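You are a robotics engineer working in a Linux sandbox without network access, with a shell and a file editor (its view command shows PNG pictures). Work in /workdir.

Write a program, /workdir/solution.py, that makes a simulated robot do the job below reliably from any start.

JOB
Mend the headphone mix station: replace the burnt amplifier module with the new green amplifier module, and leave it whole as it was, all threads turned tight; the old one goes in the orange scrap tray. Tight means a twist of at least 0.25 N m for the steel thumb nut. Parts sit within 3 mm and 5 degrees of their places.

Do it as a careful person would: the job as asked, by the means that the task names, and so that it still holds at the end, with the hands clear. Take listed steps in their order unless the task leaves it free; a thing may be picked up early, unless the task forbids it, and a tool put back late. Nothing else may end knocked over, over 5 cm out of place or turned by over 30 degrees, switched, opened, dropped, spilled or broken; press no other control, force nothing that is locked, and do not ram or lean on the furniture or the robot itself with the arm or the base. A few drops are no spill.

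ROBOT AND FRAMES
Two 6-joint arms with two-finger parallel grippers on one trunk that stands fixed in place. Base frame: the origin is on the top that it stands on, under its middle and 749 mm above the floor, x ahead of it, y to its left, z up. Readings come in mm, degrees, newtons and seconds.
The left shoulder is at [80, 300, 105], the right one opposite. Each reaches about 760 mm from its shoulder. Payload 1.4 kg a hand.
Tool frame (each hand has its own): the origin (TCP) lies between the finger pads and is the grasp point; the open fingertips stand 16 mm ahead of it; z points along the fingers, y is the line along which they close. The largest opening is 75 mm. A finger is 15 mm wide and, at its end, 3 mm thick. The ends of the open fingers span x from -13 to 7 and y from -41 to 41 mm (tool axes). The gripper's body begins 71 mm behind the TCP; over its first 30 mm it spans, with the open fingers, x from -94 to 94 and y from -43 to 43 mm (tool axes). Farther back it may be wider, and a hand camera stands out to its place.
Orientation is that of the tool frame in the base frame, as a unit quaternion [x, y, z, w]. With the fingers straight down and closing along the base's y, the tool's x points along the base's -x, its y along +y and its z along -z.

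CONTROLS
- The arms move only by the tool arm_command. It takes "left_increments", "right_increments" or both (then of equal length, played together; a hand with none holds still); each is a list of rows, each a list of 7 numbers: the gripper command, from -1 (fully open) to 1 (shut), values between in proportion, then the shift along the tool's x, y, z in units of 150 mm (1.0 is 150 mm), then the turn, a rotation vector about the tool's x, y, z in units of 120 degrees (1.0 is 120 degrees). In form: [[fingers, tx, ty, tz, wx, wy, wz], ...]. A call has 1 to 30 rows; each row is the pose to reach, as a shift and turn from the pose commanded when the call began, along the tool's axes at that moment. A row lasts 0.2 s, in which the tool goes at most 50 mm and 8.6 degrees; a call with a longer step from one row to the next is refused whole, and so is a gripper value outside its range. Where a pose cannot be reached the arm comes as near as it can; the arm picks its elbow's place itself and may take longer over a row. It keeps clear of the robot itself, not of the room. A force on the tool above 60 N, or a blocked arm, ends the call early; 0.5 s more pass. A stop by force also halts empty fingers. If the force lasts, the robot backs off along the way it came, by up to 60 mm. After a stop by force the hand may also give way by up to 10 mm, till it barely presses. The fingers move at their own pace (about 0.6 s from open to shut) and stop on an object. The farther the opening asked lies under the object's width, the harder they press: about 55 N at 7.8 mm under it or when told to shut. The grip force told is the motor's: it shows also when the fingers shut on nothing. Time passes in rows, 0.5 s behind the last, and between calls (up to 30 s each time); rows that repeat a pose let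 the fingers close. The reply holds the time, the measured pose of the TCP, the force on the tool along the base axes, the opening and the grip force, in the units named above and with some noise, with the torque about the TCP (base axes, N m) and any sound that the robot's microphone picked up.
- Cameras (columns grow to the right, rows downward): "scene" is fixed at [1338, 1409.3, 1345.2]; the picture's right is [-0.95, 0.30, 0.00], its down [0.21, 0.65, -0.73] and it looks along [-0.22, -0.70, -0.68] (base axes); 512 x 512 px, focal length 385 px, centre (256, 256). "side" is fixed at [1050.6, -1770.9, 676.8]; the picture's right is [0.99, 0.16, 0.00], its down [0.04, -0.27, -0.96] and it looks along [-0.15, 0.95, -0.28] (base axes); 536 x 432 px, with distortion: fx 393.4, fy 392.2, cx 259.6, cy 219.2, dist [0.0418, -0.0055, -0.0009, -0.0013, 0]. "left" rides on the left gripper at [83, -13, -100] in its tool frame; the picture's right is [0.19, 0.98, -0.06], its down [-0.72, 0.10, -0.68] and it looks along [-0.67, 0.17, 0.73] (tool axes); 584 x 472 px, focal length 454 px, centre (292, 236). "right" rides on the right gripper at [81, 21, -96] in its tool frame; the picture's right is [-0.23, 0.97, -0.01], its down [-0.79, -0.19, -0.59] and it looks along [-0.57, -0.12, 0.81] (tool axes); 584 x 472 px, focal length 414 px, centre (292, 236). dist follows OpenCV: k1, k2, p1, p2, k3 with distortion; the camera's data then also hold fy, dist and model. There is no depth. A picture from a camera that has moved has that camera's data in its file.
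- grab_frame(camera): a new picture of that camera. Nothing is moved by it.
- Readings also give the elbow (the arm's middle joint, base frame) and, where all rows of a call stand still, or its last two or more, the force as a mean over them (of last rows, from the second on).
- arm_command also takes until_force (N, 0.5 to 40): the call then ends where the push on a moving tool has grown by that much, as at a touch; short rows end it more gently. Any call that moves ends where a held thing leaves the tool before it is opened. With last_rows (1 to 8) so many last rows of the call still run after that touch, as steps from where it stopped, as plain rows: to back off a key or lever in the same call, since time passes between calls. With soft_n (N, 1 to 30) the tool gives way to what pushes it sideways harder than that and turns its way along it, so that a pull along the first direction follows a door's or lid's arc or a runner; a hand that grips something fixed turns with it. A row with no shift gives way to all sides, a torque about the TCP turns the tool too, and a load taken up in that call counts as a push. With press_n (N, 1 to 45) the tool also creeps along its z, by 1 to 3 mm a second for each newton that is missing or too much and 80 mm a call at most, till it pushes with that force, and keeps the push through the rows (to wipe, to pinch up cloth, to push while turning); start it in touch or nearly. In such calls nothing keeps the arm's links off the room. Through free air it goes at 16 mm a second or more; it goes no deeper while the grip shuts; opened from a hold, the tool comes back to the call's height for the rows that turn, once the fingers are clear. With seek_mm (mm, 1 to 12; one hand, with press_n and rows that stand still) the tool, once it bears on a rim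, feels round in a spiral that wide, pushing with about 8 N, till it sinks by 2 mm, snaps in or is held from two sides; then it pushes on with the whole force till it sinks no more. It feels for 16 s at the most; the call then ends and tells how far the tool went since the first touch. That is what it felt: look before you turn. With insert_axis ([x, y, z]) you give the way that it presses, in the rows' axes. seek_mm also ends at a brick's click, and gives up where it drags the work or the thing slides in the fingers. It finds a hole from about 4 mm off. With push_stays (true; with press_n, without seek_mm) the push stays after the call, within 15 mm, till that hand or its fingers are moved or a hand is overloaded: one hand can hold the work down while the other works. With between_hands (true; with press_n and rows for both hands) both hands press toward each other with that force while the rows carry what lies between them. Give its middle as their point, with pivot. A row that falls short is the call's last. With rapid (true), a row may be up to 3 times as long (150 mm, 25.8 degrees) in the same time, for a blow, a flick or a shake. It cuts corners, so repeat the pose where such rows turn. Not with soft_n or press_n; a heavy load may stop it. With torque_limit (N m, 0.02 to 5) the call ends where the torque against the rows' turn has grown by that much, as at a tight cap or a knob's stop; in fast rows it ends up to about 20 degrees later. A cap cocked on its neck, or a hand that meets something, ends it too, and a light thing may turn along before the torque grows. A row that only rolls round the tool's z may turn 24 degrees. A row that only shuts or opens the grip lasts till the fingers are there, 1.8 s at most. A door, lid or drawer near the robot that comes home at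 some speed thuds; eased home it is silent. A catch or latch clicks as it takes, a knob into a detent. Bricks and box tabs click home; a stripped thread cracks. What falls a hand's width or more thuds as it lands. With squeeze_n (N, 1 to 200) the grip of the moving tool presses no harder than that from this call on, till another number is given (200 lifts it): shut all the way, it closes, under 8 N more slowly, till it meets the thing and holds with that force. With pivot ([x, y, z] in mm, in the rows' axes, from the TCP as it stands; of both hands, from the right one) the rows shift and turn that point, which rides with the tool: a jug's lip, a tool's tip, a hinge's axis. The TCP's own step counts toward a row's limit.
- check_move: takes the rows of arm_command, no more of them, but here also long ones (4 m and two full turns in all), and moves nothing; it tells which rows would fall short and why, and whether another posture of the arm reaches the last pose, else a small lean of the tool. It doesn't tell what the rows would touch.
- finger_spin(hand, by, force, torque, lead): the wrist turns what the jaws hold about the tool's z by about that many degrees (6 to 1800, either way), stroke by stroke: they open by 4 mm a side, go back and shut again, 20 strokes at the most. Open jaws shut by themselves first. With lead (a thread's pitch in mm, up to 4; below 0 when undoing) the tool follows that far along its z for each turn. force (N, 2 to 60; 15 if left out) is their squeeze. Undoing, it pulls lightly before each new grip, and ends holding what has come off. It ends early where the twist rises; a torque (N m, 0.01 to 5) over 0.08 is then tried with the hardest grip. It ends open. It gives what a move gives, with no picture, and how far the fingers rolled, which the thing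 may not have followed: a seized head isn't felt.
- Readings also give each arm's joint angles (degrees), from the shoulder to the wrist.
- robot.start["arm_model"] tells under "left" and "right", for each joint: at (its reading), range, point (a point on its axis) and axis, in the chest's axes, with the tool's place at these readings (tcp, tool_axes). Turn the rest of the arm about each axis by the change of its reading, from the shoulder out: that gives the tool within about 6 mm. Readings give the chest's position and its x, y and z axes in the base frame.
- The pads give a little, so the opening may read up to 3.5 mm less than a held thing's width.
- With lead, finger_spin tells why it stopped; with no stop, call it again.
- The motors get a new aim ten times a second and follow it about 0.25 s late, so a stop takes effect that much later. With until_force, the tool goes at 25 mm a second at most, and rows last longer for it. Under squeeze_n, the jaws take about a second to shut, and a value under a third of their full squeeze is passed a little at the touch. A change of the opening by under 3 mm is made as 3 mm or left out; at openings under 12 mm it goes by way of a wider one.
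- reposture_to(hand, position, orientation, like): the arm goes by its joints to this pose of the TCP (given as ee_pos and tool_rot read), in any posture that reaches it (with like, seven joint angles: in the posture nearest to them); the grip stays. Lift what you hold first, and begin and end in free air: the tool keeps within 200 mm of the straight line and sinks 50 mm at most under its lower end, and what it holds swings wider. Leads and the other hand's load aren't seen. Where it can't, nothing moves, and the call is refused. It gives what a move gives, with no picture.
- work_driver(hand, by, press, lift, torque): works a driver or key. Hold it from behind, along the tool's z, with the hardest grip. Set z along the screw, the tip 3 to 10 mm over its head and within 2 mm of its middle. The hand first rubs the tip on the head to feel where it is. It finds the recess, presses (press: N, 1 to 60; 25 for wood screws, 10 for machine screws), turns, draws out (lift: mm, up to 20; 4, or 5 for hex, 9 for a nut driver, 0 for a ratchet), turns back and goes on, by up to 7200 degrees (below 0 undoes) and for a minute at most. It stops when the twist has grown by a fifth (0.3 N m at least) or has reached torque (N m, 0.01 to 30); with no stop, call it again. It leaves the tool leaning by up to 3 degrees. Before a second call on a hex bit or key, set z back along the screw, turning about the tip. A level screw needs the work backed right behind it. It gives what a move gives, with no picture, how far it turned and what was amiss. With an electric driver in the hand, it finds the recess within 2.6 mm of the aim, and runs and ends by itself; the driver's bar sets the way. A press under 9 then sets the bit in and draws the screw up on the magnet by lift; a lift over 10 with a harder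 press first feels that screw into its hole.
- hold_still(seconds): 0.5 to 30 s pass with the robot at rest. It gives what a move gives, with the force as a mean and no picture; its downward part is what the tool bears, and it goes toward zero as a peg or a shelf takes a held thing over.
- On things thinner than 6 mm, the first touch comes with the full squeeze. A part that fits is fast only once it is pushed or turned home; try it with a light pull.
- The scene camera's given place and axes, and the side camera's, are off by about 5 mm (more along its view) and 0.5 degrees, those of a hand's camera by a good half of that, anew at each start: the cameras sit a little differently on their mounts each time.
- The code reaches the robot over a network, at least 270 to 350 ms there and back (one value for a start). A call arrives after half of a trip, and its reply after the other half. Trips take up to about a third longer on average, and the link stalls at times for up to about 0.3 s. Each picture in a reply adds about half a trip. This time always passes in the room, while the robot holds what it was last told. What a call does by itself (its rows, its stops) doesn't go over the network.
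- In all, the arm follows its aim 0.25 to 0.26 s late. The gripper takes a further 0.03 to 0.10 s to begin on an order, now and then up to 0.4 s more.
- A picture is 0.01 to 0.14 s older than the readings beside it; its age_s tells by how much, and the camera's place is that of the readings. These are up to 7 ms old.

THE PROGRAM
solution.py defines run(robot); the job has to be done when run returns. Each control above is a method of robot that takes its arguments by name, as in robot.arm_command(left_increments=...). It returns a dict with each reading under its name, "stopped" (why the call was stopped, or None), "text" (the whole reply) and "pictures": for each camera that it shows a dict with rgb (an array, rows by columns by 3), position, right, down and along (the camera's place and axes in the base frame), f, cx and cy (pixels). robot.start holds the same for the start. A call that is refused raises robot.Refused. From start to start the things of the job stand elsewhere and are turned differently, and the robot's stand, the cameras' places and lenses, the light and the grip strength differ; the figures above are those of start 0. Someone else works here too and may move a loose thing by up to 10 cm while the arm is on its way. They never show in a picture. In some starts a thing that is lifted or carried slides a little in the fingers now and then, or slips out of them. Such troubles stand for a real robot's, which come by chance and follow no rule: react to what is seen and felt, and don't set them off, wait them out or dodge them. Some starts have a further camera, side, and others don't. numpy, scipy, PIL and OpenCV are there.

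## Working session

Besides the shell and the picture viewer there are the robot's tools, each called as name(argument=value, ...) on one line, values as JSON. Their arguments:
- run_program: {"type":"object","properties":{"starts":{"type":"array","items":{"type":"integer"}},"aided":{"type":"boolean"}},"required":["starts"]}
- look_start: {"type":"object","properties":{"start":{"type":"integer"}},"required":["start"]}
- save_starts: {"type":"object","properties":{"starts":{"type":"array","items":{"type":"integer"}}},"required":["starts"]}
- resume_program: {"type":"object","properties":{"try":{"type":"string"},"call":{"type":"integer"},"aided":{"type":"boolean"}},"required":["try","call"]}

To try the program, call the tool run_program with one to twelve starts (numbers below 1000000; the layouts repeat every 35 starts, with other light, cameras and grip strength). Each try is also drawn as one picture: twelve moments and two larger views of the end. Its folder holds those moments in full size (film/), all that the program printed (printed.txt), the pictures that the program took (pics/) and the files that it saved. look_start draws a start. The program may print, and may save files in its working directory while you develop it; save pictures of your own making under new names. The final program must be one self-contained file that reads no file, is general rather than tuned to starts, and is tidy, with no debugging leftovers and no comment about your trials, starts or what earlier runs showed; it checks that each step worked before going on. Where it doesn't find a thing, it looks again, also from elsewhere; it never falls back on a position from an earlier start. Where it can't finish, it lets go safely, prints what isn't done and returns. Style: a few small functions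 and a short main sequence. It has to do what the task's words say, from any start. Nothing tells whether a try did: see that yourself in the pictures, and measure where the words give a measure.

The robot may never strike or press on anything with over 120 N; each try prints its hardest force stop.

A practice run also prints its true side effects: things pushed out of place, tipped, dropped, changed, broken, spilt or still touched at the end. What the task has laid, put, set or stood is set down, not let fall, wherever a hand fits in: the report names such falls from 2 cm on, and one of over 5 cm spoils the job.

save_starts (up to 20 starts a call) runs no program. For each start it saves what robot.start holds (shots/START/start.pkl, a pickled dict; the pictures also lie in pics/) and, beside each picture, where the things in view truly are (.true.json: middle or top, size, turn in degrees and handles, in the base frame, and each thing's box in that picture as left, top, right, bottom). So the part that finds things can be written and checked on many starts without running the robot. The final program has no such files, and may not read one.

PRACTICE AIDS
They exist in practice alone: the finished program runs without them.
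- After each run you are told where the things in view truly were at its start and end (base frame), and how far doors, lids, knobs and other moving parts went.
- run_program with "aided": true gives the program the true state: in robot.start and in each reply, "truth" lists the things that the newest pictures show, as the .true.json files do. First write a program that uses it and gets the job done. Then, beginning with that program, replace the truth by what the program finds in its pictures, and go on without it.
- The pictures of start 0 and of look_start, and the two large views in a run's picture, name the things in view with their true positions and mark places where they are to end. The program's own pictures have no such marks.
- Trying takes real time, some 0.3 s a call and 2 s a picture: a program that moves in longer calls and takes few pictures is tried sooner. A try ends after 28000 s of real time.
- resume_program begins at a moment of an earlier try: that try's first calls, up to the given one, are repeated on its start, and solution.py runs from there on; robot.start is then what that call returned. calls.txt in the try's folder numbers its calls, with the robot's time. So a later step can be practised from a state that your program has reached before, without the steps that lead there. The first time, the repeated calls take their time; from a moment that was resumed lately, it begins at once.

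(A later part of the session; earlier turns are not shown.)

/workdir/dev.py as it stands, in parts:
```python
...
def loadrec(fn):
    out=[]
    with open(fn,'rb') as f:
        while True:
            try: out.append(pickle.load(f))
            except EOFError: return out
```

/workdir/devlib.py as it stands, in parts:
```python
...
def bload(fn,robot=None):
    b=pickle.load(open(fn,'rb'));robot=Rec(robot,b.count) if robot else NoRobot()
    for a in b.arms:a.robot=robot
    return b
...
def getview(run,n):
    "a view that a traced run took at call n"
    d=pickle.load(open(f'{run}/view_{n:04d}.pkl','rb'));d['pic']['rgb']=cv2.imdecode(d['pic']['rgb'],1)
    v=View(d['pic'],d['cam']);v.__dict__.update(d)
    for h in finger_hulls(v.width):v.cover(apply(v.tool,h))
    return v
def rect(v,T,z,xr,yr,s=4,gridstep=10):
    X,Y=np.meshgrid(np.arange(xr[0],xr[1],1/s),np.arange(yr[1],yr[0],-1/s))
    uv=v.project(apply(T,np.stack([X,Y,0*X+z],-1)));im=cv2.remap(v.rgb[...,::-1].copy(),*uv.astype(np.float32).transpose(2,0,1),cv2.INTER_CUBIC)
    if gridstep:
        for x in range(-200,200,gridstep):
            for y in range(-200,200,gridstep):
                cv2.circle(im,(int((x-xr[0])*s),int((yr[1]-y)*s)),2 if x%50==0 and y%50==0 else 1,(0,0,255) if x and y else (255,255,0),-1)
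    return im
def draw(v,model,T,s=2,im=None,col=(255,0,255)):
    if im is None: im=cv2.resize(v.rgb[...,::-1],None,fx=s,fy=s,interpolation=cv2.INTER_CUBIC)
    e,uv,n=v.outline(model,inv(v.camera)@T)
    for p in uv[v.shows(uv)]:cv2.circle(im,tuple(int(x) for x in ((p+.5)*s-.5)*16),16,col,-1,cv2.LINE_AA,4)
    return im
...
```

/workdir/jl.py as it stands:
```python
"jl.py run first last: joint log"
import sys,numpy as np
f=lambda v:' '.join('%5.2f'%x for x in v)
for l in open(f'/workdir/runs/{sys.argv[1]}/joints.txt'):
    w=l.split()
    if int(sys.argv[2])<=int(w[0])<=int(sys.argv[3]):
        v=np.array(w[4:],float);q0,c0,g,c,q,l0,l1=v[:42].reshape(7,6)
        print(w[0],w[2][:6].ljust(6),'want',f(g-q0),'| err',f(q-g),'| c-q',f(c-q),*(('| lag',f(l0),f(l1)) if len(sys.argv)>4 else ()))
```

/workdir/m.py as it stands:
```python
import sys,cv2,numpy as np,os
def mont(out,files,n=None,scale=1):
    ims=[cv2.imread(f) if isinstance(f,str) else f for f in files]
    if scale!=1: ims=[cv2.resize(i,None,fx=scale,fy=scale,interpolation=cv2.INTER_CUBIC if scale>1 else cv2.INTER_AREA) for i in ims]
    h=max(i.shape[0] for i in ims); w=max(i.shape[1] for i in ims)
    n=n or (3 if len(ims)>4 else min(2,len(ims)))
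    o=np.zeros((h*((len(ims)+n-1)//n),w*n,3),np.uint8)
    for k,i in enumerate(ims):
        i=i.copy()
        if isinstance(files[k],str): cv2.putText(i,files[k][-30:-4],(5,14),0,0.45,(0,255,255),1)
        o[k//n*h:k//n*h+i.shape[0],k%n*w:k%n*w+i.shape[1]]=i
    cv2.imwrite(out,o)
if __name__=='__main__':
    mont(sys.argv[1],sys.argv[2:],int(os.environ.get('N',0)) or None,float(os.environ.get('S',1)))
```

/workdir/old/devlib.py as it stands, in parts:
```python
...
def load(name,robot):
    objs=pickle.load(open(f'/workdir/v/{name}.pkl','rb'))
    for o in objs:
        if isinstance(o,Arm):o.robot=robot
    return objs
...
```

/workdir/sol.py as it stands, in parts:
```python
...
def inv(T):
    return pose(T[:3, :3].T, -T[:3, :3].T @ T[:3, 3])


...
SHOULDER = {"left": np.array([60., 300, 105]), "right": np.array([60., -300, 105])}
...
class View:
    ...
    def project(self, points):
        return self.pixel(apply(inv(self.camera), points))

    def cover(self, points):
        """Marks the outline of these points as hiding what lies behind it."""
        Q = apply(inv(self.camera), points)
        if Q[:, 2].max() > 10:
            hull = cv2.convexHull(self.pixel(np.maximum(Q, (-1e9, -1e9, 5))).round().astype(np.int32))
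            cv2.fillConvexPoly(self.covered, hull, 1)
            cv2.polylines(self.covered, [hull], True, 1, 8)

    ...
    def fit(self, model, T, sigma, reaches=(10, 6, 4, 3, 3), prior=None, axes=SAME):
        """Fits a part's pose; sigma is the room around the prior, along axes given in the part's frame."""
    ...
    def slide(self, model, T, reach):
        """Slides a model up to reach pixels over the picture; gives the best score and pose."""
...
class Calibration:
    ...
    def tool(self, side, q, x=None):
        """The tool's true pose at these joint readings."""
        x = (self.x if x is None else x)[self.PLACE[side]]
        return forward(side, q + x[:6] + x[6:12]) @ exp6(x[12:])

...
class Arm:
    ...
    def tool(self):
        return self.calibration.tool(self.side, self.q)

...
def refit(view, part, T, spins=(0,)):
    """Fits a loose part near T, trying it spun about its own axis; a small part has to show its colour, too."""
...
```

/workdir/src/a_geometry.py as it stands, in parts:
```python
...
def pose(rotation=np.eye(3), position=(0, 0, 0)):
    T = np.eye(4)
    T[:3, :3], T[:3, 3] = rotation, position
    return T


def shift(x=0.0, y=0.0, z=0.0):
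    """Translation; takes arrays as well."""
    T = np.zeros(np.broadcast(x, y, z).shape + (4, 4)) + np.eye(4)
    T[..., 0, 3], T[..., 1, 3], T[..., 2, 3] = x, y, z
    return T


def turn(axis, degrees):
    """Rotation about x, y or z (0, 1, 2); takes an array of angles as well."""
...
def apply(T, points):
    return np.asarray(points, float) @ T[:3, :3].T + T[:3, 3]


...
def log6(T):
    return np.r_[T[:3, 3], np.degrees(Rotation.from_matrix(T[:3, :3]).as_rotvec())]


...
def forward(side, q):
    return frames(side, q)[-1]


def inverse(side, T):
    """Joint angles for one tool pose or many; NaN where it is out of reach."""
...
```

```bash
cd /workdir; grep -v "check_hand\|> pick_up\|fetch\| pick_up" runs/042_start3/log.txt | cut -c1-170
```

```text
== 10 plug in the new module
434 t0 > push_home  new module
   434 t0 > find  new module
    436 locate   new module = False (411.8 232.8 3.2 y-135.6 t1.4) 
    438 locate   new module = True (409.5 232.6 1.7 y-135.3 t1.3) 
   438 plan_pick  new module = left (4.6 -0.0 29.0 y180.0 t155.0)  
   438 t958 > take  left new module (4.6 -0.0 29.0 y180.0 t155.0)
    441 locate   new module = True (410.3 233.3 2.6 y-135.4 t0.6) 
    444 locate   new module = True (410.9 234.0 2.3 y-135.3 t0.4) 
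 449 t974 > enter  left 22
   451 sight left 0.87/271 [-0.24  2.37  1.37  0.21  0.16 -0.83] moved [ 0.05 -0.04 -0.1 ]
   453 sight left 0.82/240 [-0.02 -1.17 -0.14  0.17  0.01  0.12] moved [-0.02 -0.07 -0.01]
   454 trim left (274.6 -157.3 15.6 y117.1 t0.0) 0.28 = True [-1.44 -0.09  7.38 -0.25  0.83  0.19] 
   455 sight left 0.83/244 [ 0.14 -0.2   0.32  0.1   0.02  0.01] moved [ 0.03 -0.03 -0.01]
   455 trim left (274.6 -157.2 15.6 y117.1 t0.0) 0.31 = False [-1.43  0.14  7.2  -0.19  0.84  0.1 ] 
  456 touch_down  left 0 = (274.6 -157.2 9.6 y117.1 t0.0) F[-1.4  2.6  2.5] w29.1 seat[-0.22  0.55  6.03 -0.39  0.1   0.11] 
  457 push left 22 [-63.49  39.91  71.72  47.73  -3.59  -0.72] =  F[ 0.2  0.8 25.4] w29.1 seat[ 5.13  0.12  1.44 -0.69 -0.85 -0.11] 
  458 push left 0 [-63.49  39.91  71.72  47.73  -3.59  -0.72] =  F[ 1.5 -2.   5.1] w29.1 seat[-0.09  1.76  6.11 -0.14  0.37  0.02] 
   460 sight left 0.83/248 [-0.36 -0.66  0.29  0.12 -0.01 -0.02] moved [-0.16 -0.06 -0.02]
   465 sight left 0.81/241 [ 0.01 -0.59  0.47  0.02  0.07  0.12] moved [ 0.04 -0.02  0.01]
   466 trim left (274.7 -157.3 15.6 y117.1 t0.0) 0.28 = True [-1.    1.01  6.45 -0.03  0.96 -0.22] 
   467 sight left 0.81/242 [ 0.07  0.5  -0.16 -0.05  0.01 -0.02] moved [0.05 0.04 0.01]
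   468 trim left (274.7 -157.3 15.6 y117.1 t0.0) 0.31 = True [-0.12  0.8   5.81 -0.16  0.75 -0.24] 
   469 sight left 0.79/236 [-0.08  0.2   0.12 -0.09  0.   -0.04] moved [-0.01  0.01 -0.  ]
   470 trim left (274.7 -157.3 15.6 y117.1 t0.0) 0.34 = True [-1.2   0.17  5.93 -0.06  0.91 -0.12] 
   471 sight left 0.80/238 [-0.33  0.56  0.32 -0.01  0.03 -0.04] moved [-0.07  0.04  0.  ]
   472 trim left (274.7 -157.4 15.5 y117.1 t0.0) 0.37 = True [-0.8   0.71  5.87 -0.15  0.96 -0.22] 
   473 sight left 0.79/235 [-0.01  0.42  0.04 -0.02 -0.03 -0.03] moved [-0.03  0.04  0.  ]
   473 trim left (274.6 -157.4 15.5 y117.1 t0.0) 0.40 = False [-0.93  0.42  6.08 -0.16  1.81 -0.1 ] 
  474 touch_down  left 1 = (274.6 -157.4 9.5 y117.1 t0.0) F[-1.9  4.8  0.9] w29.1 seat[ 0.04  0.53  5.94 -0.27  1.26 -0.15] 
  475 push left 22 [-63.42  39.52  72.35  47.14  -3.2   -0.46] =  F[-0.8  3.2 23.6] w29.1 seat[ 5.24 -0.3   0.99 -0.71  0.11 -0.33] 
  476 push left 0 [-63.42  39.52  72.35  47.14  -3.2   -0.46] =  F[-0.4  2.3  1.8] w29.0 seat[ 0.1   0.21  5.38  0.09  1.63 -0.06] 
   478 sight left 0.85/257 [ 0.25  0.22 -0.29 -0.01 -0.07 -0.05] moved [ 0.01  0.01 -0.01]
   482 sight left 0.82/240 [-0.22 -0.95  0.4   0.16  0.02  0.1 ] moved [-0.09 -0.08 -0.01]
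   484 sight left 0.81/240 [-0.23 -0.76 -0.17 -0.02 -0.02  0.07] moved [-0.09 -0.06  0.  ]
   485 trim left (275.7 -157.0 15.5 y117.1 t0.0) 0.31 = True [-2.27  0.55  7.54  0.1   1.07  0.26] 
   486 sight left 0.84/244 [ 0.18 -0.24  0.35  0.03  0.06  0.02] moved [ 0.1  -0.04 -0.  ]
   487 trim left (275.7 -156.9 15.5 y117.1 t0.0) 0.34 = True [-1.02  0.25  6.57 -0.15  0.77  0.21] 
   488 sight left 0.82/239 [ 0.17  0.32 -0.07 -0.04  0.01 -0.04] moved [ 0.07  0.02 -0.  ]
   488 trim left (275.6 -156.8 15.5 y117.1 t0.0) 0.37 = False [-1.26 -0.    6.74 -0.05  0.84  0.29] 
  489 touch_down  left 2 = (275.6 -156.8 9.5 y117.1 t0.0) F[-3.   2.9  1.8] w29.0 seat[ 0.58  0.18  5.12  0.12 -0.12  0.17] 
   ! 490 ['heard: snap']
  490 push left 22 [-63.04  40.95  69.64  49.86  -2.83  -0.73] =  F[-2.2  4.  21.8] w29.1 seat[ 5.13 -0.84 -1.62 -0.34 -1.19  0.16] 
  491 push left 0 [-63.04  40.95  69.64  49.86  -2.83  -0.73] =  F[-1.4  1.7  0.4] w29.1 seat[ 1.37  0.77  1.18  0.14 -0.14  0.23] 
 491 enter  left 22 = [-63.04  40.95  69.64  49.86  -2.83  -0.73]  
 492 push left 32 [-63.04  40.95  69.64  49.86  -2.83  -0.73] =  F[-1.3  1.4 33.9] w29.1 seat[ 9.82 -0.6  -8.9  -0.53 -2.34 -0.07] 
 493 push left 0 [-63.04  40.95  69.64  49.86  -2.83  -0.73] =  F[ 1.6 -4.4  2.9] w29.1 seat[ 1.29  1.14  1.23  0.29 -0.01  0.03] 
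 493 t1037 > let_go  left
  497 sight left 0.89/290 [-0.08 -0.5   0.65  0.12  0.09 -0.08] moved [ 0.05 -0.1  -0.03]
 497 seat_error  left new module = [0.46 1.31]  
== 11 put the faceplate back
497 t1041 > lay_plate  faceplate
   497 plan_pick  faceplate = right (0.0 26.0 19.0 y0.0 t180.0)  
   497 t1041 > take  right faceplate (0.0 26.0 19.0 y0.0 t180.0)
    501 locate   faceplate = True (291.1 -449.8 -0.4 y56.6 t0.4) 
    504 locate   faceplate = True (290.9 -448.7 0.0 y56.7 t0.3) 
 509 t1064 > post_watcher  right
  512 sight left 0.90/393 [ 3.05  4.86 -2.59  0.32 -0.6  -0.36] moved [0.13 0.21 0.  ]
 512 post_watcher  right = <function post_watcher.<locals  
 512 t1070 > enter  right 1 <function post_watcher.<locals
   520 trim right (296.7 -145.6 58.6 y117.4 t1.5) 0.42 = True [ 0.88 -1.96  6.93 -3.81 -0.75  0.04] 
   523 trim right (296.8 -145.9 59.0 y117.3 t1.4) 0.46 = True [ 0.59 -2.06  6.63 -3.78 -0.71  0.  ] 
   526 trim right (297.4 -146.2 57.8 y117.3 t0.5) 0.51 = True [ 1.11 -0.97  8.33 -1.89 -0.73  0.07] 
   528 trim right (297.2 -146.1 58.8 y117.3 t0.8) 0.55 = False [ 0.96 -1.31  7.87 -3.21 -0.8   0.12] 
  529 touch_down  right 0 <function post_watcher.<locals = (297.0 -146.2 40.4 y117.3 t0.8) F[-0.6 -1.  -2. ] w29.7 seat[-0.02  0.01 14.57  0.34  0.21  0.41] 
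  530 push right 1 [ 45.5    1.29 118.95  59.67  -0.14 -70.39] =  F[2.3 1.7 3.7] w29.7 seat[ 1.7   0.4   0.52  0.5  -0.09  0.51] 
  531 push right 0 [ 45.5    1.29 118.95  59.67  -0.14 -70.39] =  F[-1.  -0.6  0.4] w29.7 seat[0.69 0.46 0.8  0.55 0.06 0.35] 
 531 enter  right 1 <function post_watcher.<locals = [ 45.5    1.29 118.95  59.67  -0.14 -70.39]  
 531 t1094 > let_go  right
== 14 put the red knob back
534 t1098 > push_home  red knob
   534 plan_pick  red knob = right (0.0 0.0 21.5 y0.0 t180.0)  
   534 t1098 > take  right red knob (0.0 0.0 21.5 y0.0 t180.0)
    538 locate   red knob = True (171.3 22.3 -2.9 y176.4 t0.8) 
    541 locate   red knob = True (173.3 20.9 -2.6 y177.7 t0.5) 
 547 t1121 > enter  right 22
   549 sight right 0.94/252 [-1.98  0.74  0.28 -0.34  0.12  0.04] moved [-0.07  0.72 -0.04]
   551 sight right 0.91/232 [ 0.   -0.7  -0.01 -0.39  0.02  0.02] moved [ 0.01  0.2  -0.02]
   551 trim right (361.8 -207.1 54.5 y117.0 t0.0) 0.28 = False [-0.15 -0.77  4.37 -0.76 -0.23 -0.03] 
  552 touch_down  right 0 = (361.8 -207.1 40.1 y117.0 t0.0) F[-0.5 -0.4  0.8] w20.0 seat[-0.03  0.38 12.16  0.52 -0.23 -0.01] 
  553 push right 22 [ 27.22  10.71 107.49  61.11  -0.41 -88.1 ] =  F[-0.4 -0.6 23.7] w20.0 seat[ 2.33  2.83 -2.65  1.19 -0.86 -0.16] 
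  554 push right 0 [ 27.22  10.71 107.49  61.11  -0.41 -88.1 ] =  F[-0.9 -0.7  1. ] w20.0 seat[ 0.06  0.01  1.66  0.45 -0.21 -0.16] 
 554 enter  right 22 = [ 27.22  10.71 107.49  61.11  -0.41 -88.1 ]  
   ! 555 ['heard: snap']
 555 push right 32 [ 27.22  10.71 107.49  61.11  -0.41 -88.1 ] =  F[-0.8 -0.1 28.1] w20.0 seat[ 1.84  5.2  -7.37  1.95 -1.08 -0.15] 
 556 push right 0 [ 27.22  10.71 107.49  61.11  -0.41 -88.1 ] =  F[0.5 2.3 0.4] w20.0 seat[-0.29 -0.2   0.72  0.12 -0.36 -0.15] 
 556 t1138 > let_go  right
  560 sight right 0.93/374 [ 0.08  0.29  0.68 -0.17  0.01 -0.02] moved [ 0.02  0.16 -0.02]
 560 seat_error  right red knob = [-0.23 -0.66]  
== 15 put the yellow knob back
560 t1143 > push_home  yellow knob
   560 plan_pick  yellow knob = right (0.0 0.0 21.5 y0.0 t180.0)  
   560 t1143 > take  right yellow knob (0.0 0.0 21.5 y0.0 t180.0)
    563 locate   yellow knob = True (233.0 4.6 -4.8 y141.9 t0.2) 
    566 locate   yellow knob = True (233.4 4.7 -4.2 y141.5 t0.4) cpu2
 571 t1161 > enter  right 22
   573 sight right 0.92/377 [-0.48  0.26  0.22  0.07  0.15 -0.01] moved [ 0.   -0.06  0.  ]
   575 sight right 0.92/359 [ 0.3  -0.48  0.16 -0.19  0.01 -0.03] moved [ 0.03  0.07 -0.01]
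   576 trim right (342.6 -169.7 54.4 y117.0 t0.0) 0.28 = True [ 0.46 -0.89  3.22 -0.88 -0.1   0.09] 
   577 sight right 0.91/357 [ 0.63 -0.23 -0.4  -0.05 -0.01  0.09] moved [0.06 0.01 0.  ]
   578 trim right (342.5 -169.7 54.4 y117.0 t0.0) 0.31 = True [ 0.26  1.02  2.69 -0.54 -0.08  0.1 ] 
   579 sight right 0.92/359 [0.39 0.31 0.27 0.01 0.01 0.09] moved [0.05 0.02 0.01]
   580 trim right (342.5 -169.6 54.4 y117.0 t0.0) 0.34 = True [-0.66 -0.83  2.18 -0.91  0.07 -0.07] 
   581 sight right 0.92/362 [-0.21 -0.26 -0.09 -0.06  0.07 -0.07] moved [ 0.01  0.   -0.01]
   584 sight right 0.92/363 [-0.08  0.25  0.39 -0.03  0.03  0.01] moved [-0.    0.05  0.  ]
   585 trim right (342.4 -169.6 54.4 y117.0 t0.0) 0.40 = True [ 0.19 -0.84  5.79 -1.34  0.04 -0.02] 
   586 sight right 0.92/360 [ 0.01  0.1  -0.33  0.04  0.04  0.06] moved [ 0.01 -0.    0.01]
   586 trim right (342.4 -169.6 54.4 y117.0 t0.0) 0.43 = False [-0.17 -0.76  6.23 -1.55 -0.   -0.18] 
  587 touch_down  right 0 = (342.4 -169.6 40.0 y117.0 t0.0) F[-0.3 -0.4  1.1] w20.0 seat[-0.13  1.35 13.09 -0.02  0.1  -0.22] 
  588 push right 22 [ 31.17  18.26  98.2   63.     0.49 -24.63] =  F[ 0.6  0.6 29.2] w20.0 seat[ 1.32  2.89  9.06 -0.72 -0.22 -0.06] 
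  589 push right 0 [ 31.17  18.26  98.2   63.     0.49 -24.63] =  F[-0.4  1.4  6.8] w20.0 seat[-0.84  1.14 12.87 -1.28  0.38 -0.21] 
   591 sight right 0.92/369 [ 0.24  0.65 -0.02  0.13 -0.01  0.01] moved [ 0.04  0.03 -0.  ]
   595 sight right 0.91/359 [ 0.18 -0.98  0.25 -0.19 -0.08 -0.03] moved [ 0.01 -0.05 -0.  ]
   596 trim right (342.4 -169.6 54.4 y117.0 t0.0) 0.28 = True [ 0.32 -0.47  4.2  -1.06 -0.12 -0.02] 
   597 sight right 0.92/363 [-0.33  0.17 -0.12  0.02 -0.04 -0.02] moved [-0.07  0.03  0.  ]
   597 trim right (342.4 -169.6 54.4 y117.0 t0.0) 0.31 = False [ 0.39 -0.81  4.58 -1.23 -0.14  0.04] 
  598 touch_down  right 1 = (342.4 -169.6 40.0 y117.0 t0.0) F[-4.3 -1.5 -1.3] w20.0 seat[-0.18  1.06 12.11  0.15 -0.16 -0.15] 
   ! 599 ['heard: snap']
  599 push right 22 [ 30.96  18.48  97.87  63.2    0.14 -24.84] =  F[ 2.   1.1 22.8] w20.0 seat[ 0.82 -0.68 -2.22  0.11 -0.27  0.01] 
  600 push right 0 [ 30.96  18.48  97.87  63.2    0.14 -24.84] =  F[3.7 2.3 1.2] w20.0 seat[-0.74 -0.16  0.47 -0.12 -0.04  0.01] 
 600 enter  right 22 = [ 30.96  18.48  97.87  63.2    0.14 -24.84]  
 601 push right 32 [ 30.96  18.48  97.87  63.2    0.14 -24.84] =  F[ 2.   1.4 31.2] w20.0 seat[ 0.89  1.27 -5.6   0.56 -0.41 -0.15] 
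 602 push right 0 [ 30.96  18.48  97.87  63.2    0.14 -24.84] =  F[1.5 3.1 1.1] w20.0 seat[-0.3  -0.82  0.19 -0.25 -0.16  0.01] 
 602 t1204 > let_go  right
  606 sight right 0.87/370 [-0.28  0.39  0.55  0.12  0.01 -0.02] moved [-0.03 -0.04  0.  ]
 606 seat_error  right yellow knob = [0.74 1.66]  
```

```bash
cd /workdir && grep "check_hand" runs/042_start3/log.txt | cut -c1-150 | awk 'NR%5==1'; python - <<'E'
from devlib import *
from m import mont
b=bload('runs/042_start3/ckend.pkl');ims=[]
for run,n in (('042_start3',451),('042_start3',460),('039_start2',461),('039_start2',479),('039_start3',406),('042_start3',497),('039_start3',512),('039_start3',383),('039_start3',386)):
    v=getview('runs/'+run,n)
    if v.held:v.cover(apply(v.tool@inv(v.grasp),b.new.corners))
    m=v.fit(b.case.edges,v.slide(b.case.edges,v.S,21)[1],[10,10,10,5,5,5],(12,8,6,4,3,3))
    if not v.held:
        p=b.new if n>400 else b.old;seat=m.T@p.home
        for sg in([3,3,3,3,3,5],[3,3,.05,.05,.05,5]):
            k=v.fit(p.edges,seat,sg,(6,4,3,3));print(run,n,'%.2f'%k.share,log6(inv(seat)@k.T))
    else:ims.append(rect(v,m.T@shift(0,24),-24,(-20,20),(-20,20),10))
mont('v/m1.png',ims,3,1)
E
```

```text
    447 check_hand left  = M0.86/67 (410.6 233.3 2.5 y-136.5 t0.4) [   4.04   -0.25   27.65  -38.98   -0.29 -174.31] w29.1 
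   460 check_hand left  = M0.81/63 (274.0 -155.9 20.8 y117.1 t0.6) [   4.04   -0.25   27.65  -38.98   -0.29 -174.31] w29.1 
   473 check_hand left  = M0.83/65 (274.3 -158.6 21.7 y117.0 t1.8) [   3.81   -0.18   27.72  -37.6     0.02 -174.65] w29.1 
   488 check_hand left  = M0.82/64 (275.9 -158.0 22.2 y117.4 t0.8) [   3.81   -0.18   27.72  -37.6     0.02 -174.65] w29.0 
   521 check_hand right  = M0.92/234 (298.2 -143.8 65.5 y117.5 t2.6) [ 0.32 25.9  17.64 -0.02 -0.33 -0.01] w29.7 
   549 check_hand right  = M0.91/30 (363.6 -205.3 76.4 y117.6 t0.3) [ 1.17 -0.1  21.62 -0.53 -0.33 -0.22] w20.0 
   575 check_hand right  = M0.98/46 (342.6 -169.8 58.3 y117.0 t0.9) [ -0.21   0.08  20.96  -0.04   0.23 -59.62] w20.0 
   586 check_hand right  = M0.98/46 (343.1 -169.4 60.3 y116.9 t1.5) [ -0.21   0.08  20.96  -0.04   0.23 -59.62] w20.0 
042_start3 497 0.84 [ 1.11  0.05  1.12 -0.03 -0.48  1.69]
042_start3 497 0.84 [-0.58 -0.05  0.01 -0.   -0.    1.36]
039_start3 512 0.86 [ 1.3   0.07  1.05 -0.14 -0.12  1.1 ]
039_start3 512 0.80 [-0.21  0.    0.01 -0.    0.    0.96]
039_start3 383 0.98 [ 0.29  0.12  0.58 -0.51 -0.35  0.1 ]
039_start3 383 0.98 [ 0.08 -0.02  0.   -0.   -0.   -0.21]
039_start3 386 0.98 [ 0.29  0.1   0.33 -0.4  -0.17  0.31]
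039_start3 386 0.98 [ 0.18  0.01  0.01 -0.   -0.    0.15]
```

View /workdir/v/m1.png

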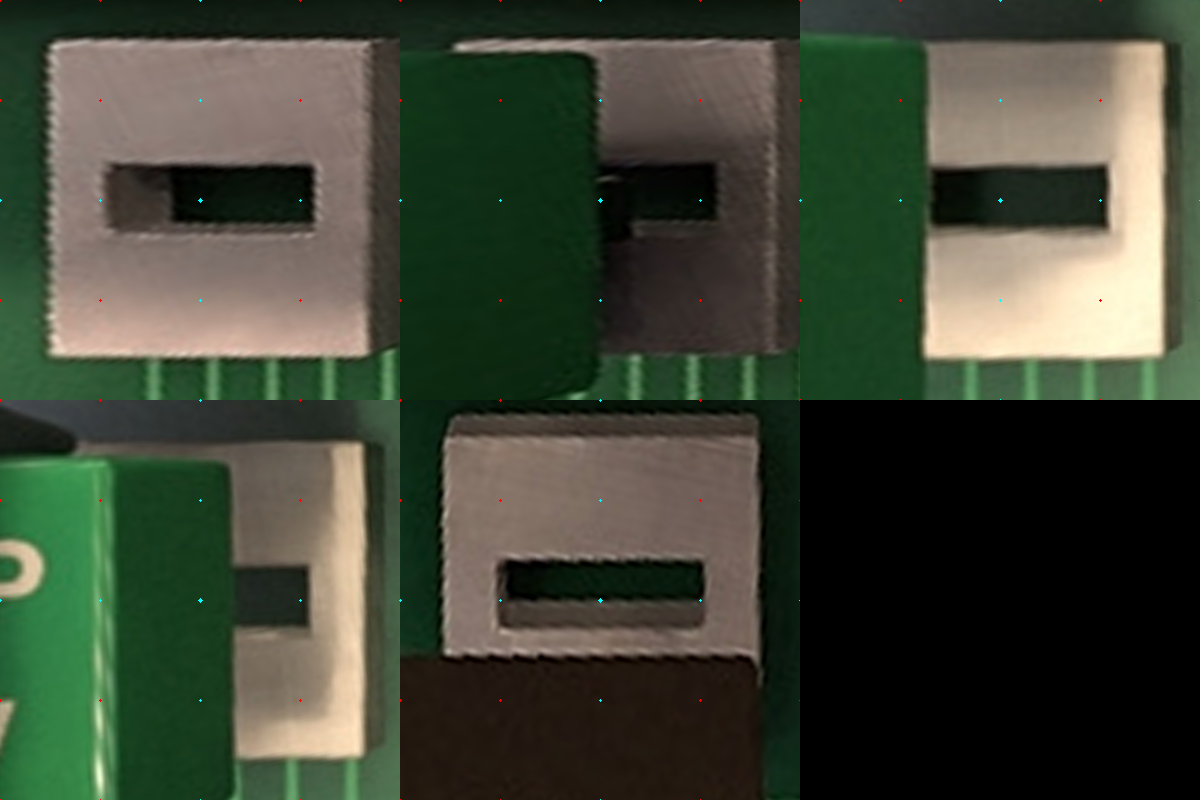

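```bash
cd /workdir && python - <<'E'
from devlib import *
from m import mont
b=bload('runs/042_start3/ckend.pkl');ims=[]
for run,n in (('042_start3',497),('039_start3',386),('042_start3',441),('039_start2',451)):
    v=getview('runs/'+run,n);p=b.new if n>400 else b.old
    if n in(497,386):
        m=v.fit(b.case.edges,v.slide(b.case.edges,v.S,21)[1],[10,10,10,5,5,5],(12,8,6,4,3,3));T=m.T@p.home@turn(2,1.3*(n>400))
    else:T=refit(v,p,v.slide(p.edges,v.parts[p.name][1],30)[1]).T
    s=6;im=draw(v,p.edges,T,s);u=(v.project(apply(T,(0,0,15)))*s).astype(int);im=cv2.copyMakeBorder(im,400,400,400,400,0)[u[1]:u[1]+800,u[0]:u[0]+800];ims.append(np.uint8(255*(im/255)**.7))
mont('v/m1.png',ims,2,.85)
E
```

```text
(no output)
```

View /workdir/v/m1.png

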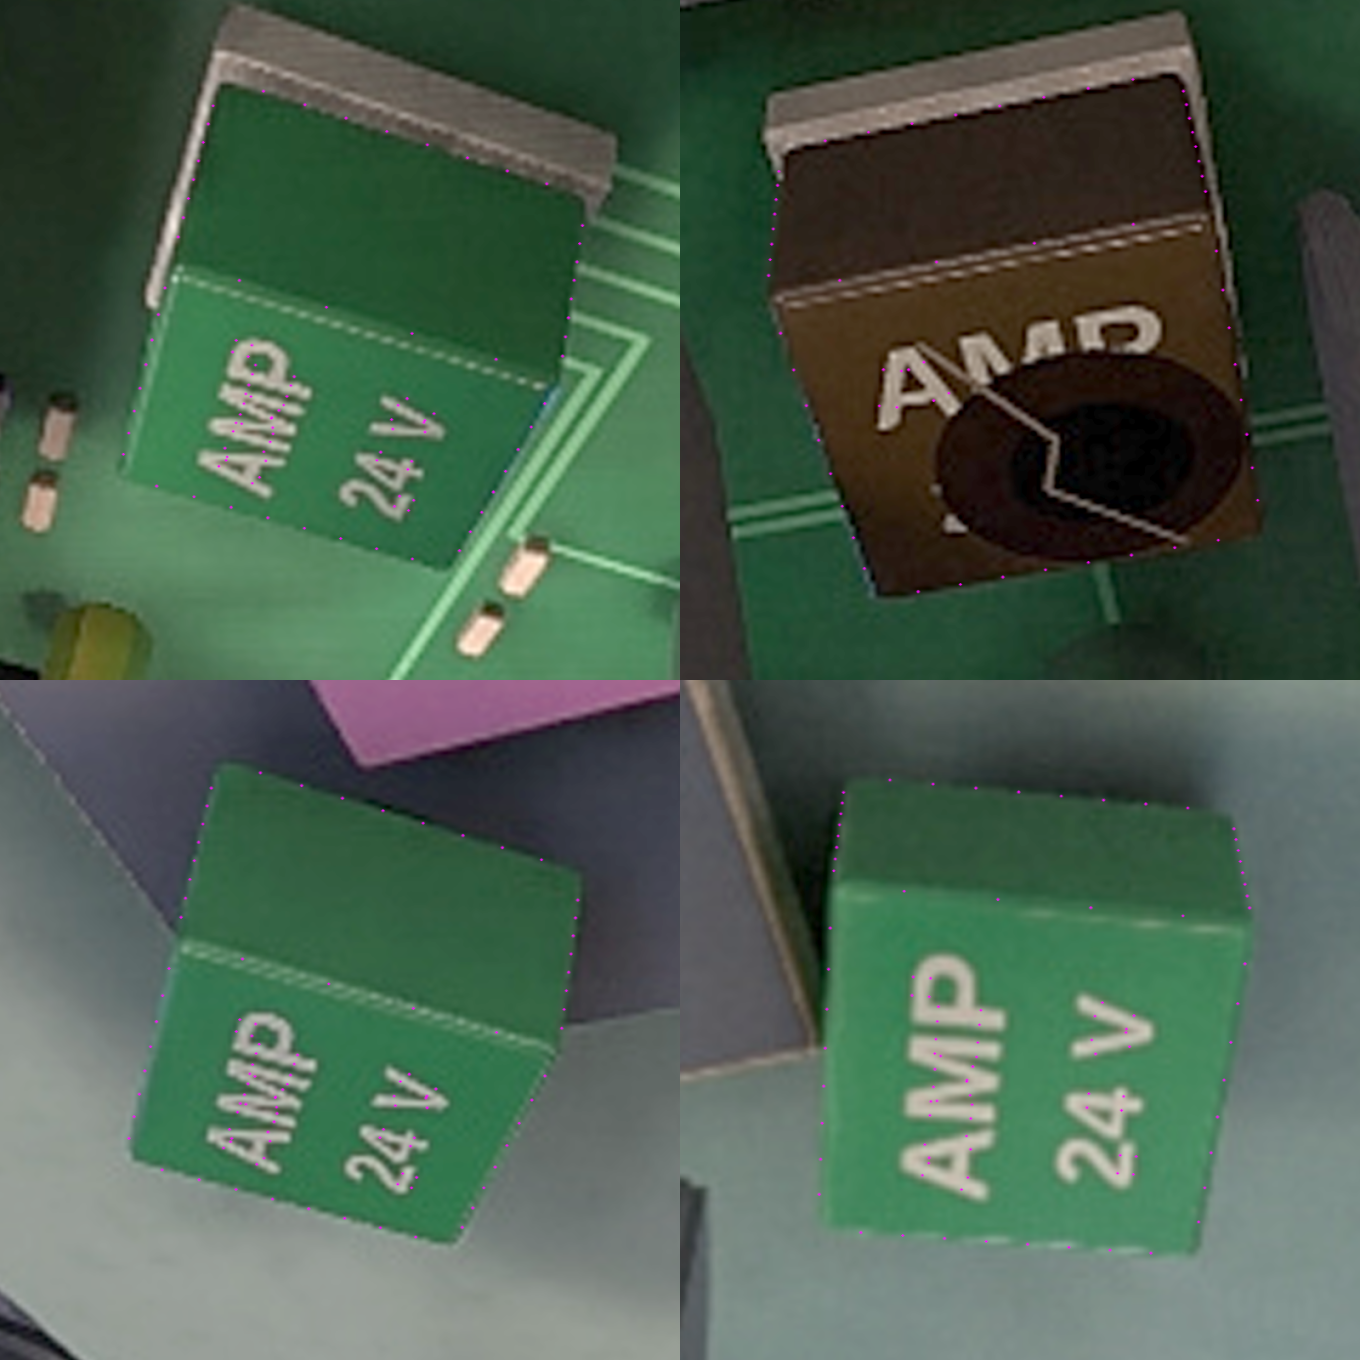

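```bash
cd /workdir && python jl.py 042_start3 571 598 1 | cut -c1-230; python jl.py 042_start3 461 474 1
```

```text
572 travel want -33.95 -10.82  4.24  6.47  0.03 -9.86 | err  0.03 -0.02 -0.56  0.16  0.09 -0.39 | c-q -0.05 -0.25  0.63  0.43  0.70  0.11 | lag  0.16  0.30 -0.36  0.09  0.48  0.02  0.20  0.63  0.48  0.56  0.34  0.33
574 straig want -0.05 -0.46  5.02 -5.10 -0.07  0.27 | err  0.03  0.30  0.18 -0.10  0.00 -0.04 | c-q -0.06 -0.57  0.11 -0.38  0.17  0.50 | lag  0.16  0.30 -0.16 -0.00  0.48  0.19  0.20  0.63  0.49  0.54  0.34  0.31
576 nudge/ want  0.00  0.00  0.00 -0.23 -0.10  0.00 | err  0.08  0.18 -0.16  0.09 -0.01  0.01 | c-q  0.07  0.02 -0.08 -0.51  0.16  0.18 | lag  0.15  0.20 -0.23  0.05  0.48  0.19  0.20  0.66  0.49  0.53  0.34  0.31
578 nudge/ want  0.00  0.00  0.00  0.00 -0.11  0.00 | err  0.05  0.09  0.11  0.23  0.01 -0.01 | c-q  0.10 -0.16 -0.12 -0.20  0.07  0.20 | lag  0.15 -0.06 -0.01  0.04  0.48  0.19  0.20  0.58  0.38  0.53  0.34  0.31
580 nudge/ want  0.00  0.00  0.00 -0.24  0.00  0.00 | err -0.05  0.14 -0.15  0.05  0.04  0.07 | c-q  0.20 -0.20  0.14 -0.60  0.41  0.12 | lag  0.15 -0.06 -0.01 -0.16  0.45  0.19  0.20  0.58  0.38  0.44  0.35  0.31
582 straig want  0.03 -0.23 -0.60  0.68 -0.05  0.05 | err  0.04  0.23  0.48 -0.30  0.05  0.21 | c-q  0.11 -0.82 -0.84  0.54  0.08  0.26 | lag  0.15 -0.06 -0.01 -0.16  0.45  0.19  0.20  0.58  0.38  0.44  0.35  0.31
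583 nudge/ want  0.00 -0.23 -0.48  0.30  0.00  0.00 | err -0.04 -0.30  0.22 -0.32  0.05 -0.04 | c-q  0.19 -0.52 -1.06  0.64  0.40  0.15 | lag  0.15 -0.11 -0.15 -0.10  0.45  0.11  0.20  0.60  0.43  0.47  0.35  0.29
585 nudge/ want  0.00  0.00  0.00  0.12  0.00  0.00 | err  0.10  0.23 -0.15  0.17  0.04 -0.07 | c-q  0.06 -0.30 -0.11  0.64  0.41  0.19 | lag  0.15 -0.06 -0.26 -0.05  0.45  0.11  0.20  0.59  0.47  0.49  0.35  0.29
587 touch_ want  0.00  2.20  0.00  0.00  0.00  0.00 | err  0.04 -0.85  0.20 -0.02  0.05  0.09 | c-q  0.11  1.01 -0.33  0.01  0.39  0.03 | lag  0.15 -0.27 -0.13 -0.01  0.45  0.11  0.20  0.48  0.43  0.50  0.35  0.29
588 g/push want  0.10 -0.88  1.96 -1.78 -0.30 -0.05 | err  0.00  0.00  0.00  0.00  0.00  0.00 | c-q  0.05  6.25  3.92 -6.29 -2.08  0.30 | lag  0.15 -0.27 -0.13 -0.01  0.45  0.11  0.20  0.48  0.43  0.50  0.35  0.29
589 g/push want -0.05 -0.31 -0.50  0.27  0.60  0.09 | err  0.00  0.00  0.00  0.00  0.00  0.00 | c-q  0.10  1.48  0.70 -1.35  0.14  0.07 | lag  0.15 -0.27 -0.13 -0.01  0.45  0.11  0.20  0.48  0.43  0.50  0.35  0.29
590 straig want -0.07  1.01 -4.75  5.00 -0.42 -0.28 | err  0.11 -0.66  0.50 -0.31  0.26  0.17 | c-q -0.14  0.82 -1.01  0.75 -0.13 -0.31 | lag  0.15 -0.27 -0.13 -0.01  0.45  0.11  0.20  0.48  0.43  0.50  0.35  0.29
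592 straig want -0.07  0.02  2.06 -2.46 -0.37 -0.22 | err -0.06 -0.00  0.27 -0.02  0.30 -0.00 | c-q  0.03 -0.27 -0.01 -0.44 -0.17 -0.14 | lag  0.15 -0.27 -0.13 -0.01  0.45  0.11  0.20  0.48  0.43  0.50  0.35  0.29
593 nudge/ want  0.00  0.00 -0.29  0.00 -0.30  0.00 | err  0.27  0.09  0.09  0.22  0.30  0.01 | c-q -0.12 -0.36 -0.65 -0.21 -0.47  0.11 | lag  0.15 -0.27 -0.21  0.01  0.36  0.12  0.20  0.48  0.39  0.50  0.37  0.28
594 nudge/ want -0.22  0.00 -0.09 -0.23 -0.30  0.00 | err  0.02 -0.04  0.19 -0.07  0.20  0.05 | c-q -0.18 -0.23 -0.77 -0.47 -0.67  0.07 | lag -0.05 -0.27 -0.22 -0.14  0.24  0.12  0.13  0.48  0.39  0.44  0.39  0.28
596 nudge/ want  0.00  0.00  0.00 -0.29 -0.22  0.00 | err -0.04  0.09 -0.00  0.05 -0.15  0.02 | c-q -0.01 -0.36 -0.25 -0.55 -0.56  0.10 | lag -0.05 -0.27 -0.25 -0.11  0.12  0.12  0.13  0.48  0.40  0.43  0.41  0.28
598 touch_ want  0.00  1.87  0.00  0.00  0.00  0.00 | err -0.14 -0.63  0.16 -0.01 -0.05  0.05 | c-q  0.08  0.79 -0.41 -0.10  0.12  0.07 | lag -0.05 -0.27 -0.25 -0.12  0.07  0.12  0.13  0.48  0.40  0.43  0.42  0.28
461 straig want  0.05 -0.85  1.45 -1.95 -0.04  0.05 | err -0.03  0.69 -0.12  0.04 -0.07  0.12 | c-q  0.17 -1.31  0.73 -0.96  0.20  0.25 | lag -0.06 -0.00  0.16 -0.36  0.13  0.05  0.22  0.69  0.50  0.62  0.59  0.36
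462 nudge/ want  0.00 -0.68  0.14  0.00  0.00  0.00 | err -0.06  0.50  0.24 -0.25  0.08 -0.07 | c-q  0.01 -1.44  0.39 -0.10  0.05  0.07 | lag -0.05 -0.25  0.18 -0.35  0.13  0.00  0.22  0.76  0.50  0.62  0.59  0.35
463 nudge/ want  0.09 -0.50 -0.23  0.21  0.00  0.00 | err -0.06  0.60  0.06 -0.07 -0.09  0.04 | c-q  0.21 -1.69 -0.39  0.47  0.21 -0.04 | lag -0.05 -0.38  0.11 -0.14  0.13  0.00  0.22  0.79  0.48  0.59  0.59  0.35
464 nudge/ want  0.06 -0.60  0.00  0.00  0.00  0.00 | err  0.05 -0.38  0.45 -0.21  0.12  0.07 | c-q  0.16 -1.31 -0.34  0.07  0.01 -0.07 | lag -0.04 -0.51  0.10 -0.14  0.13  0.00  0.22  0.82  0.49  0.60  0.59  0.35
466 nudge/ want  0.00  0.00  0.00 -0.14 -0.17  0.00 | err -0.10  0.04 -0.05  0.09  0.05 -0.01 | c-q  0.06 -0.54 -0.04 -0.55 -0.45  0.01 | lag -0.04 -0.50 -0.10  0.03  0.13  0.00  0.22  0.82  0.42  0.54  0.59  0.35
468 nudge/ want  0.00  0.00  0.00  0.00 -0.18  0.00 | err -0.10  0.07 -0.03  0.19  0.01  0.03 | c-q  0.06 -0.57 -0.06 -0.16 -0.48 -0.03 | lag -0.04 -0.50 -0.10  0.02  0.13  0.00  0.22  0.82  0.42  0.55  0.59  0.35
470 nudge/ want  0.00  0.00  0.00 -0.29 -0.16  0.00 | err  0.01  0.14 -0.21  0.18  0.06 -0.03 | c-q -0.05 -0.64  0.11 -0.74 -0.47  0.03 | lag -0.04 -0.50 -0.10 -0.16  0.12  0.00  0.22  0.82  0.42  0.45  0.59  0.35
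472 nudge/ want  0.00  0.00  0.00 -0.09 -0.17  0.00 | err -0.09 -0.04  0.13 -0.05 -0.03  0.03 | c-q  0.06 -0.47 -0.05 -0.67 -0.55 -0.03 | lag -0.04 -0.50  0.08 -0.18  0.12  0.00  0.22  0.82  0.34  0.46  0.59  0.35
474 touch_ want  0.00  1.37  0.00  0.00  0.00  0.00 | err -0.05 -0.79  0.31 -0.32 -0.08  0.04 | c-q  0.01  1.03 -0.23  0.13  0.18 -0.04 | lag -0.04 -0.50  0.08 -0.19  0.10  0.00  0.22  0.82  0.34  0.46  0.59  0.35
```

```bash
cd /workdir && cat dev.py | head -40; ls runs/*/rec*.pkl 2>/dev/null | tail -5; python - <<'E'
from devlib import *
import glob
for f in sorted(glob.glob('shots/*/start.pkl'))[:8]:
    s=pickle.load(open(f,'rb'))
    for k in SHOULDER:print(k,np.array(s[k+'_joint angles']),inverse(k,pose(Rotation.from_quat(s[k+'_tool_rot']).as_matrix(),s[k+'_ee_pos'])))
print(s['arm_model']['right'])
E
```

```text
import numpy as np, cv2, pickle
from scipy.spatial.transform import Rotation as Rot
DOWN=np.array([[-1.,0,0],[0,1,0],[0,0,-1]])
def rz(d): return Rot.from_euler('z',d,degrees=True).as_matrix()
def ry(d): return Rot.from_euler('y',d,degrees=True).as_matrix()
def rx(d): return Rot.from_euler('x',d,degrees=True).as_matrix()
def ori(yaw=0,pitch=0,roll=0):
    "yaw about base z, pitch outward, roll about the tool's own axis (seen from above ccw)"
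    return rz(yaw)@ry(-pitch)@rz(roll)@DOWN
class Kin:
    def __init__(s,model,chest):
        s.at=np.array(model['at']);s.rng=np.array(model['range']);s.pt=np.array(model['point'])+chest;s.ax=np.array(model['axis'])
        s.tcp=np.array(model['tcp'])+chest;s.R0=np.array(model['tool_axes']).T
        s.J=[0,1,3,4,5,6]
    def fk(s,q):
        R=np.eye(3);t=np.zeros(3);axs=[];pts=[]
        for i in s.J:
            a=s.ax[i]/np.linalg.norm(s.ax[i])
            axs.append(R@a);pts.append(R@s.pt[i]+t)
            Ri=cv2.Rodrigues(a*np.radians(q[i]-s.at[i]))[0]
            t=t+R@(s.pt[i]-Ri@s.pt[i]);R=R@Ri
        return R@s.tcp+t,R@s.R0,np.array(axs),np.array(pts)
    def ik(s,p,R,q0=None):
        az=np.degrees(np.arctan2(p[1]-s.pt[0][1],p[0]-s.pt[0][0]))*s.ax[0][2]
        q=np.array([az,20,0,90,60,90,0.]) if q0 is None else np.array(q0,float)
        for it in range(60):
            pp,RR,axs,pts=s.fk(q)
            e=np.r_[p-pp,200*Rot.from_matrix(R@RR.T).as_rotvec()]
            if np.linalg.norm(e)<0.05:break
            Jm=np.vstack([np.cross(axs,pp-pts).T,200*axs.T])
            dq=np.degrees(np.linalg.solve(Jm.T@Jm+100*np.eye(6),Jm.T@e))
            q[s.J]+=dq*min(1,25/np.abs(dq).max())
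        m=np.minimum(q-s.rng[:,0],s.rng[:,1]-q)[s.J]
        return q,np.linalg.norm(e),m.min()
class Arm:
    def __init__(s,robot,side):
        s.r=robot;s.side=side;s.last=robot.start;s.g=-1.0
        if 'arm_model' in robot.start: s.kin=Kin(robot.start['arm_model'][side],np.array(robot.start['chest position']))
    @property
    def p(s): return np.array(s.last[s.side+'_ee_pos'])
runs/031_start0/rec.pkl
runs/032_start0/rec.pkl
runs/033_start0/rec.pkl
runs/034_start0/rec.pkl
runs/035_start0/rec.pkl
left [ 0.6 25.   0.  76.4 79.1 89.4  0.7] [-0.58 25.   76.48 79.09  0.58 -0.69]
right [ 0.6 26.   0.  74.  80.9 89.5  0.7] [ 0.58 26.08 73.91 80.93 -0.47  0.69]
left [ 0.6 25.2  0.  76.1 79.7 89.2  0.5] [-0.58 25.21 76.04 79.66  0.81 -0.57]
right [ 0.5 26.1  0.  73.7 81.6 89.4  0.7] [ 0.51 26.12 73.71 81.54 -0.59  0.74]
left [ 0.6 25.   0.  76.7 78.4 89.4  0.8] [-0.59 25.02 76.58 78.4   0.57 -0.82]
right [ 0.6 26.1  0.  73.8 81.  89.3  0.7] [ 0.54 26.06 73.85 81.   -0.7   0.76]
left [ 0.6 25.1  0.  76.1 79.3 89.6  0.7] [-0.55 25.04 76.2  79.22  0.46 -0.66]
right [ 0.5 26.1  0.  73.7 81.3 89.4  0.5] [ 0.54 26.16 73.64 81.35 -0.58  0.53]
left [ 0.6 25.3  0.  74.2 82.2 89.3  0.6] [-0.59 25.4  74.09 82.22  0.7  -0.58]
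right [ 0.6 25.1  0.  74.3 80.7 89.3  0.6] [ 0.55 25.21 74.22 80.79 -0.69  0.55]
left [ 0.5 25.3  0.  73.6 81.5 89.5  0.7] [-0.53 25.37 73.43 81.64  0.46 -0.65]
right [ 0.6 26.5  0.  71.6 83.7 89.3 -0.7] [ 0.61 26.56 71.58 83.8  -0.69 -0.66]
left [  3.2 -49.7   0.  150.   26.1  85.3   3.4] [ -3.21 -49.72 150.02  26.08   4.64  -3.37]
right [  4.2 -55.6   0.  149.9  27.3  87.3   4. ] [  4.27 -55.58 149.91  27.28  -2.76   3.97]
left [ 0.6 25.3  0.  73.8 81.1 89.4  0.6] [-0.63 25.4  73.74 81.2   0.58 -0.63]
right [ 0.5 25.1  0.  76.3 79.1 89.5  0.7] [ 0.49 25.03 76.37 79.06 -0.46  0.72]
{'at': [0.49, 25.08, 0.0, 76.34, 79.09, 89.53, 0.68], 'range': [[-148.0, 173.0], [-88.0, 118.0], [0.0, 0.0], [2.0, 175.0], [-88.0, 88.0], [2.0, 178.0], [-118.0, 118.0]], 'point': [[60.0, -300.0, -40.9], [80.0, -299.8, 0.0], [80.0, -299.8, 0.0], [191.9, -298.8, 239.1], [443.9, -296.7, 249.5], [482.8, -296.4, 175.1], [443.0, -296.4, 140.2]], 'axis': [[0.0, 0.0, 1.0], [-0.0085, 1.0, 0.0], [0.0, 0.0, 0.0], [-0.0085, 1.0, 0.0], [-0.0085, 1.0, 0.0], [-0.9999, -0.0085, 0.0088], [-0.0089, 0.0081, -0.9999]], 'slides': [False, False, False, False, False, False, False], 'tcp': [397.8, -295.2, 9.6], 'tool_axes': [[-1.0, 0.0033, 0.0089], [0.0033, 1.0, 0.0081], [-0.0089, 0.0081, -0.9999]]}
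```

```bash
cd /workdir && grep -n "def loadrec" -A12 dev.py; python - <<'E'
from devlib import *
R=loadrec('runs/033_start0/rec.pkl') if 0 else None
import dev,inspect
try:R=loadrec('runs/033_start0')
except Exception as e:print(e);R=loadrec('runs/033_start0/rec.pkl')
print(len(R),type(R[0]));
for x in R[:400]:
    if 'grab' in str(x[0] if isinstance(x,(tuple,list)) else x.get('name')):print([list(y.keys()) if isinstance(y,dict) else y for y in x]);break
D=[];E_=[]
for x in R:
    r=x[-1]
    if 'left_joint angles' in r:
        for k,s in(('left',-1),('right',1)):
            a=np.array(r[k+'_joint angles']);q=(a[[0,1,3,4,5,6]]-(0,0,0,0,90,0))*(s,1,1,1,s,s)
            D.append(q-inverse(k,pose(Rotation.from_quat(r[k+'_tool_rot']).as_matrix(),r[k+'_ee_pos'])));E_.append(forward(k,q)[:3,3]-r[k+'_ee_pos'])
print(len(D),np.mean(D,0).round(3),np.std(D,0).round(3),np.mean(E_,0),np.std(E_,0))
print([ (x[-1]['left_joint angles'],x[-1]['left_ee_pos']) for x in R if 'left_joint angles' in x[-1]][-6:])
E
```

```text
65:def loadrec(fn):
66-    out=[]
67-    with open(fn,'rb') as f:
68-        while True:
69-            try: out.append(pickle.load(f))
70-            except EOFError: return out
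[Errno 21] Is a directory: 'runs/033_start0'
13 <class 'tuple'>
['grab_frame', ['camera'], ['stopped', 'text', 'taken', 'pictures']]
16 [0.03 0.02 0.01 0.   0.06 0.06] [0.07 0.05 0.04 0.03 0.07 0.05] [ 0.01 -0.03 -0.16] [0.13 0.15 0.21]
[([-14.3, -31.4, 0.0, 110.4, 70.5, 91.2, 0.2], [248.8, 351.6, 206.8]), ([-14.3, -31.3, 0.0, 110.4, 70.5, 91.2, 0.2], [248.8, 351.6, 206.8]), ([-14.3, -31.3, 0.0, 110.4, 70.5, 91.2, 0.2], [248.8, 351.6, 206.8]), ([-14.3, -31.3, 0.0, 110.4, 70.5, 91.2, 0.2], [248.8, 351.6, 206.8]), ([-14.3, -31.3, 0.0, 110.4, 70.5, 91.2, 0.2], [248.8, 351.6, 206.8]), ([-14.3, -31.4, 0.0, 110.4, 70.5, 91.2, 0.2], [248.8, 351.6, 206.8])]
```

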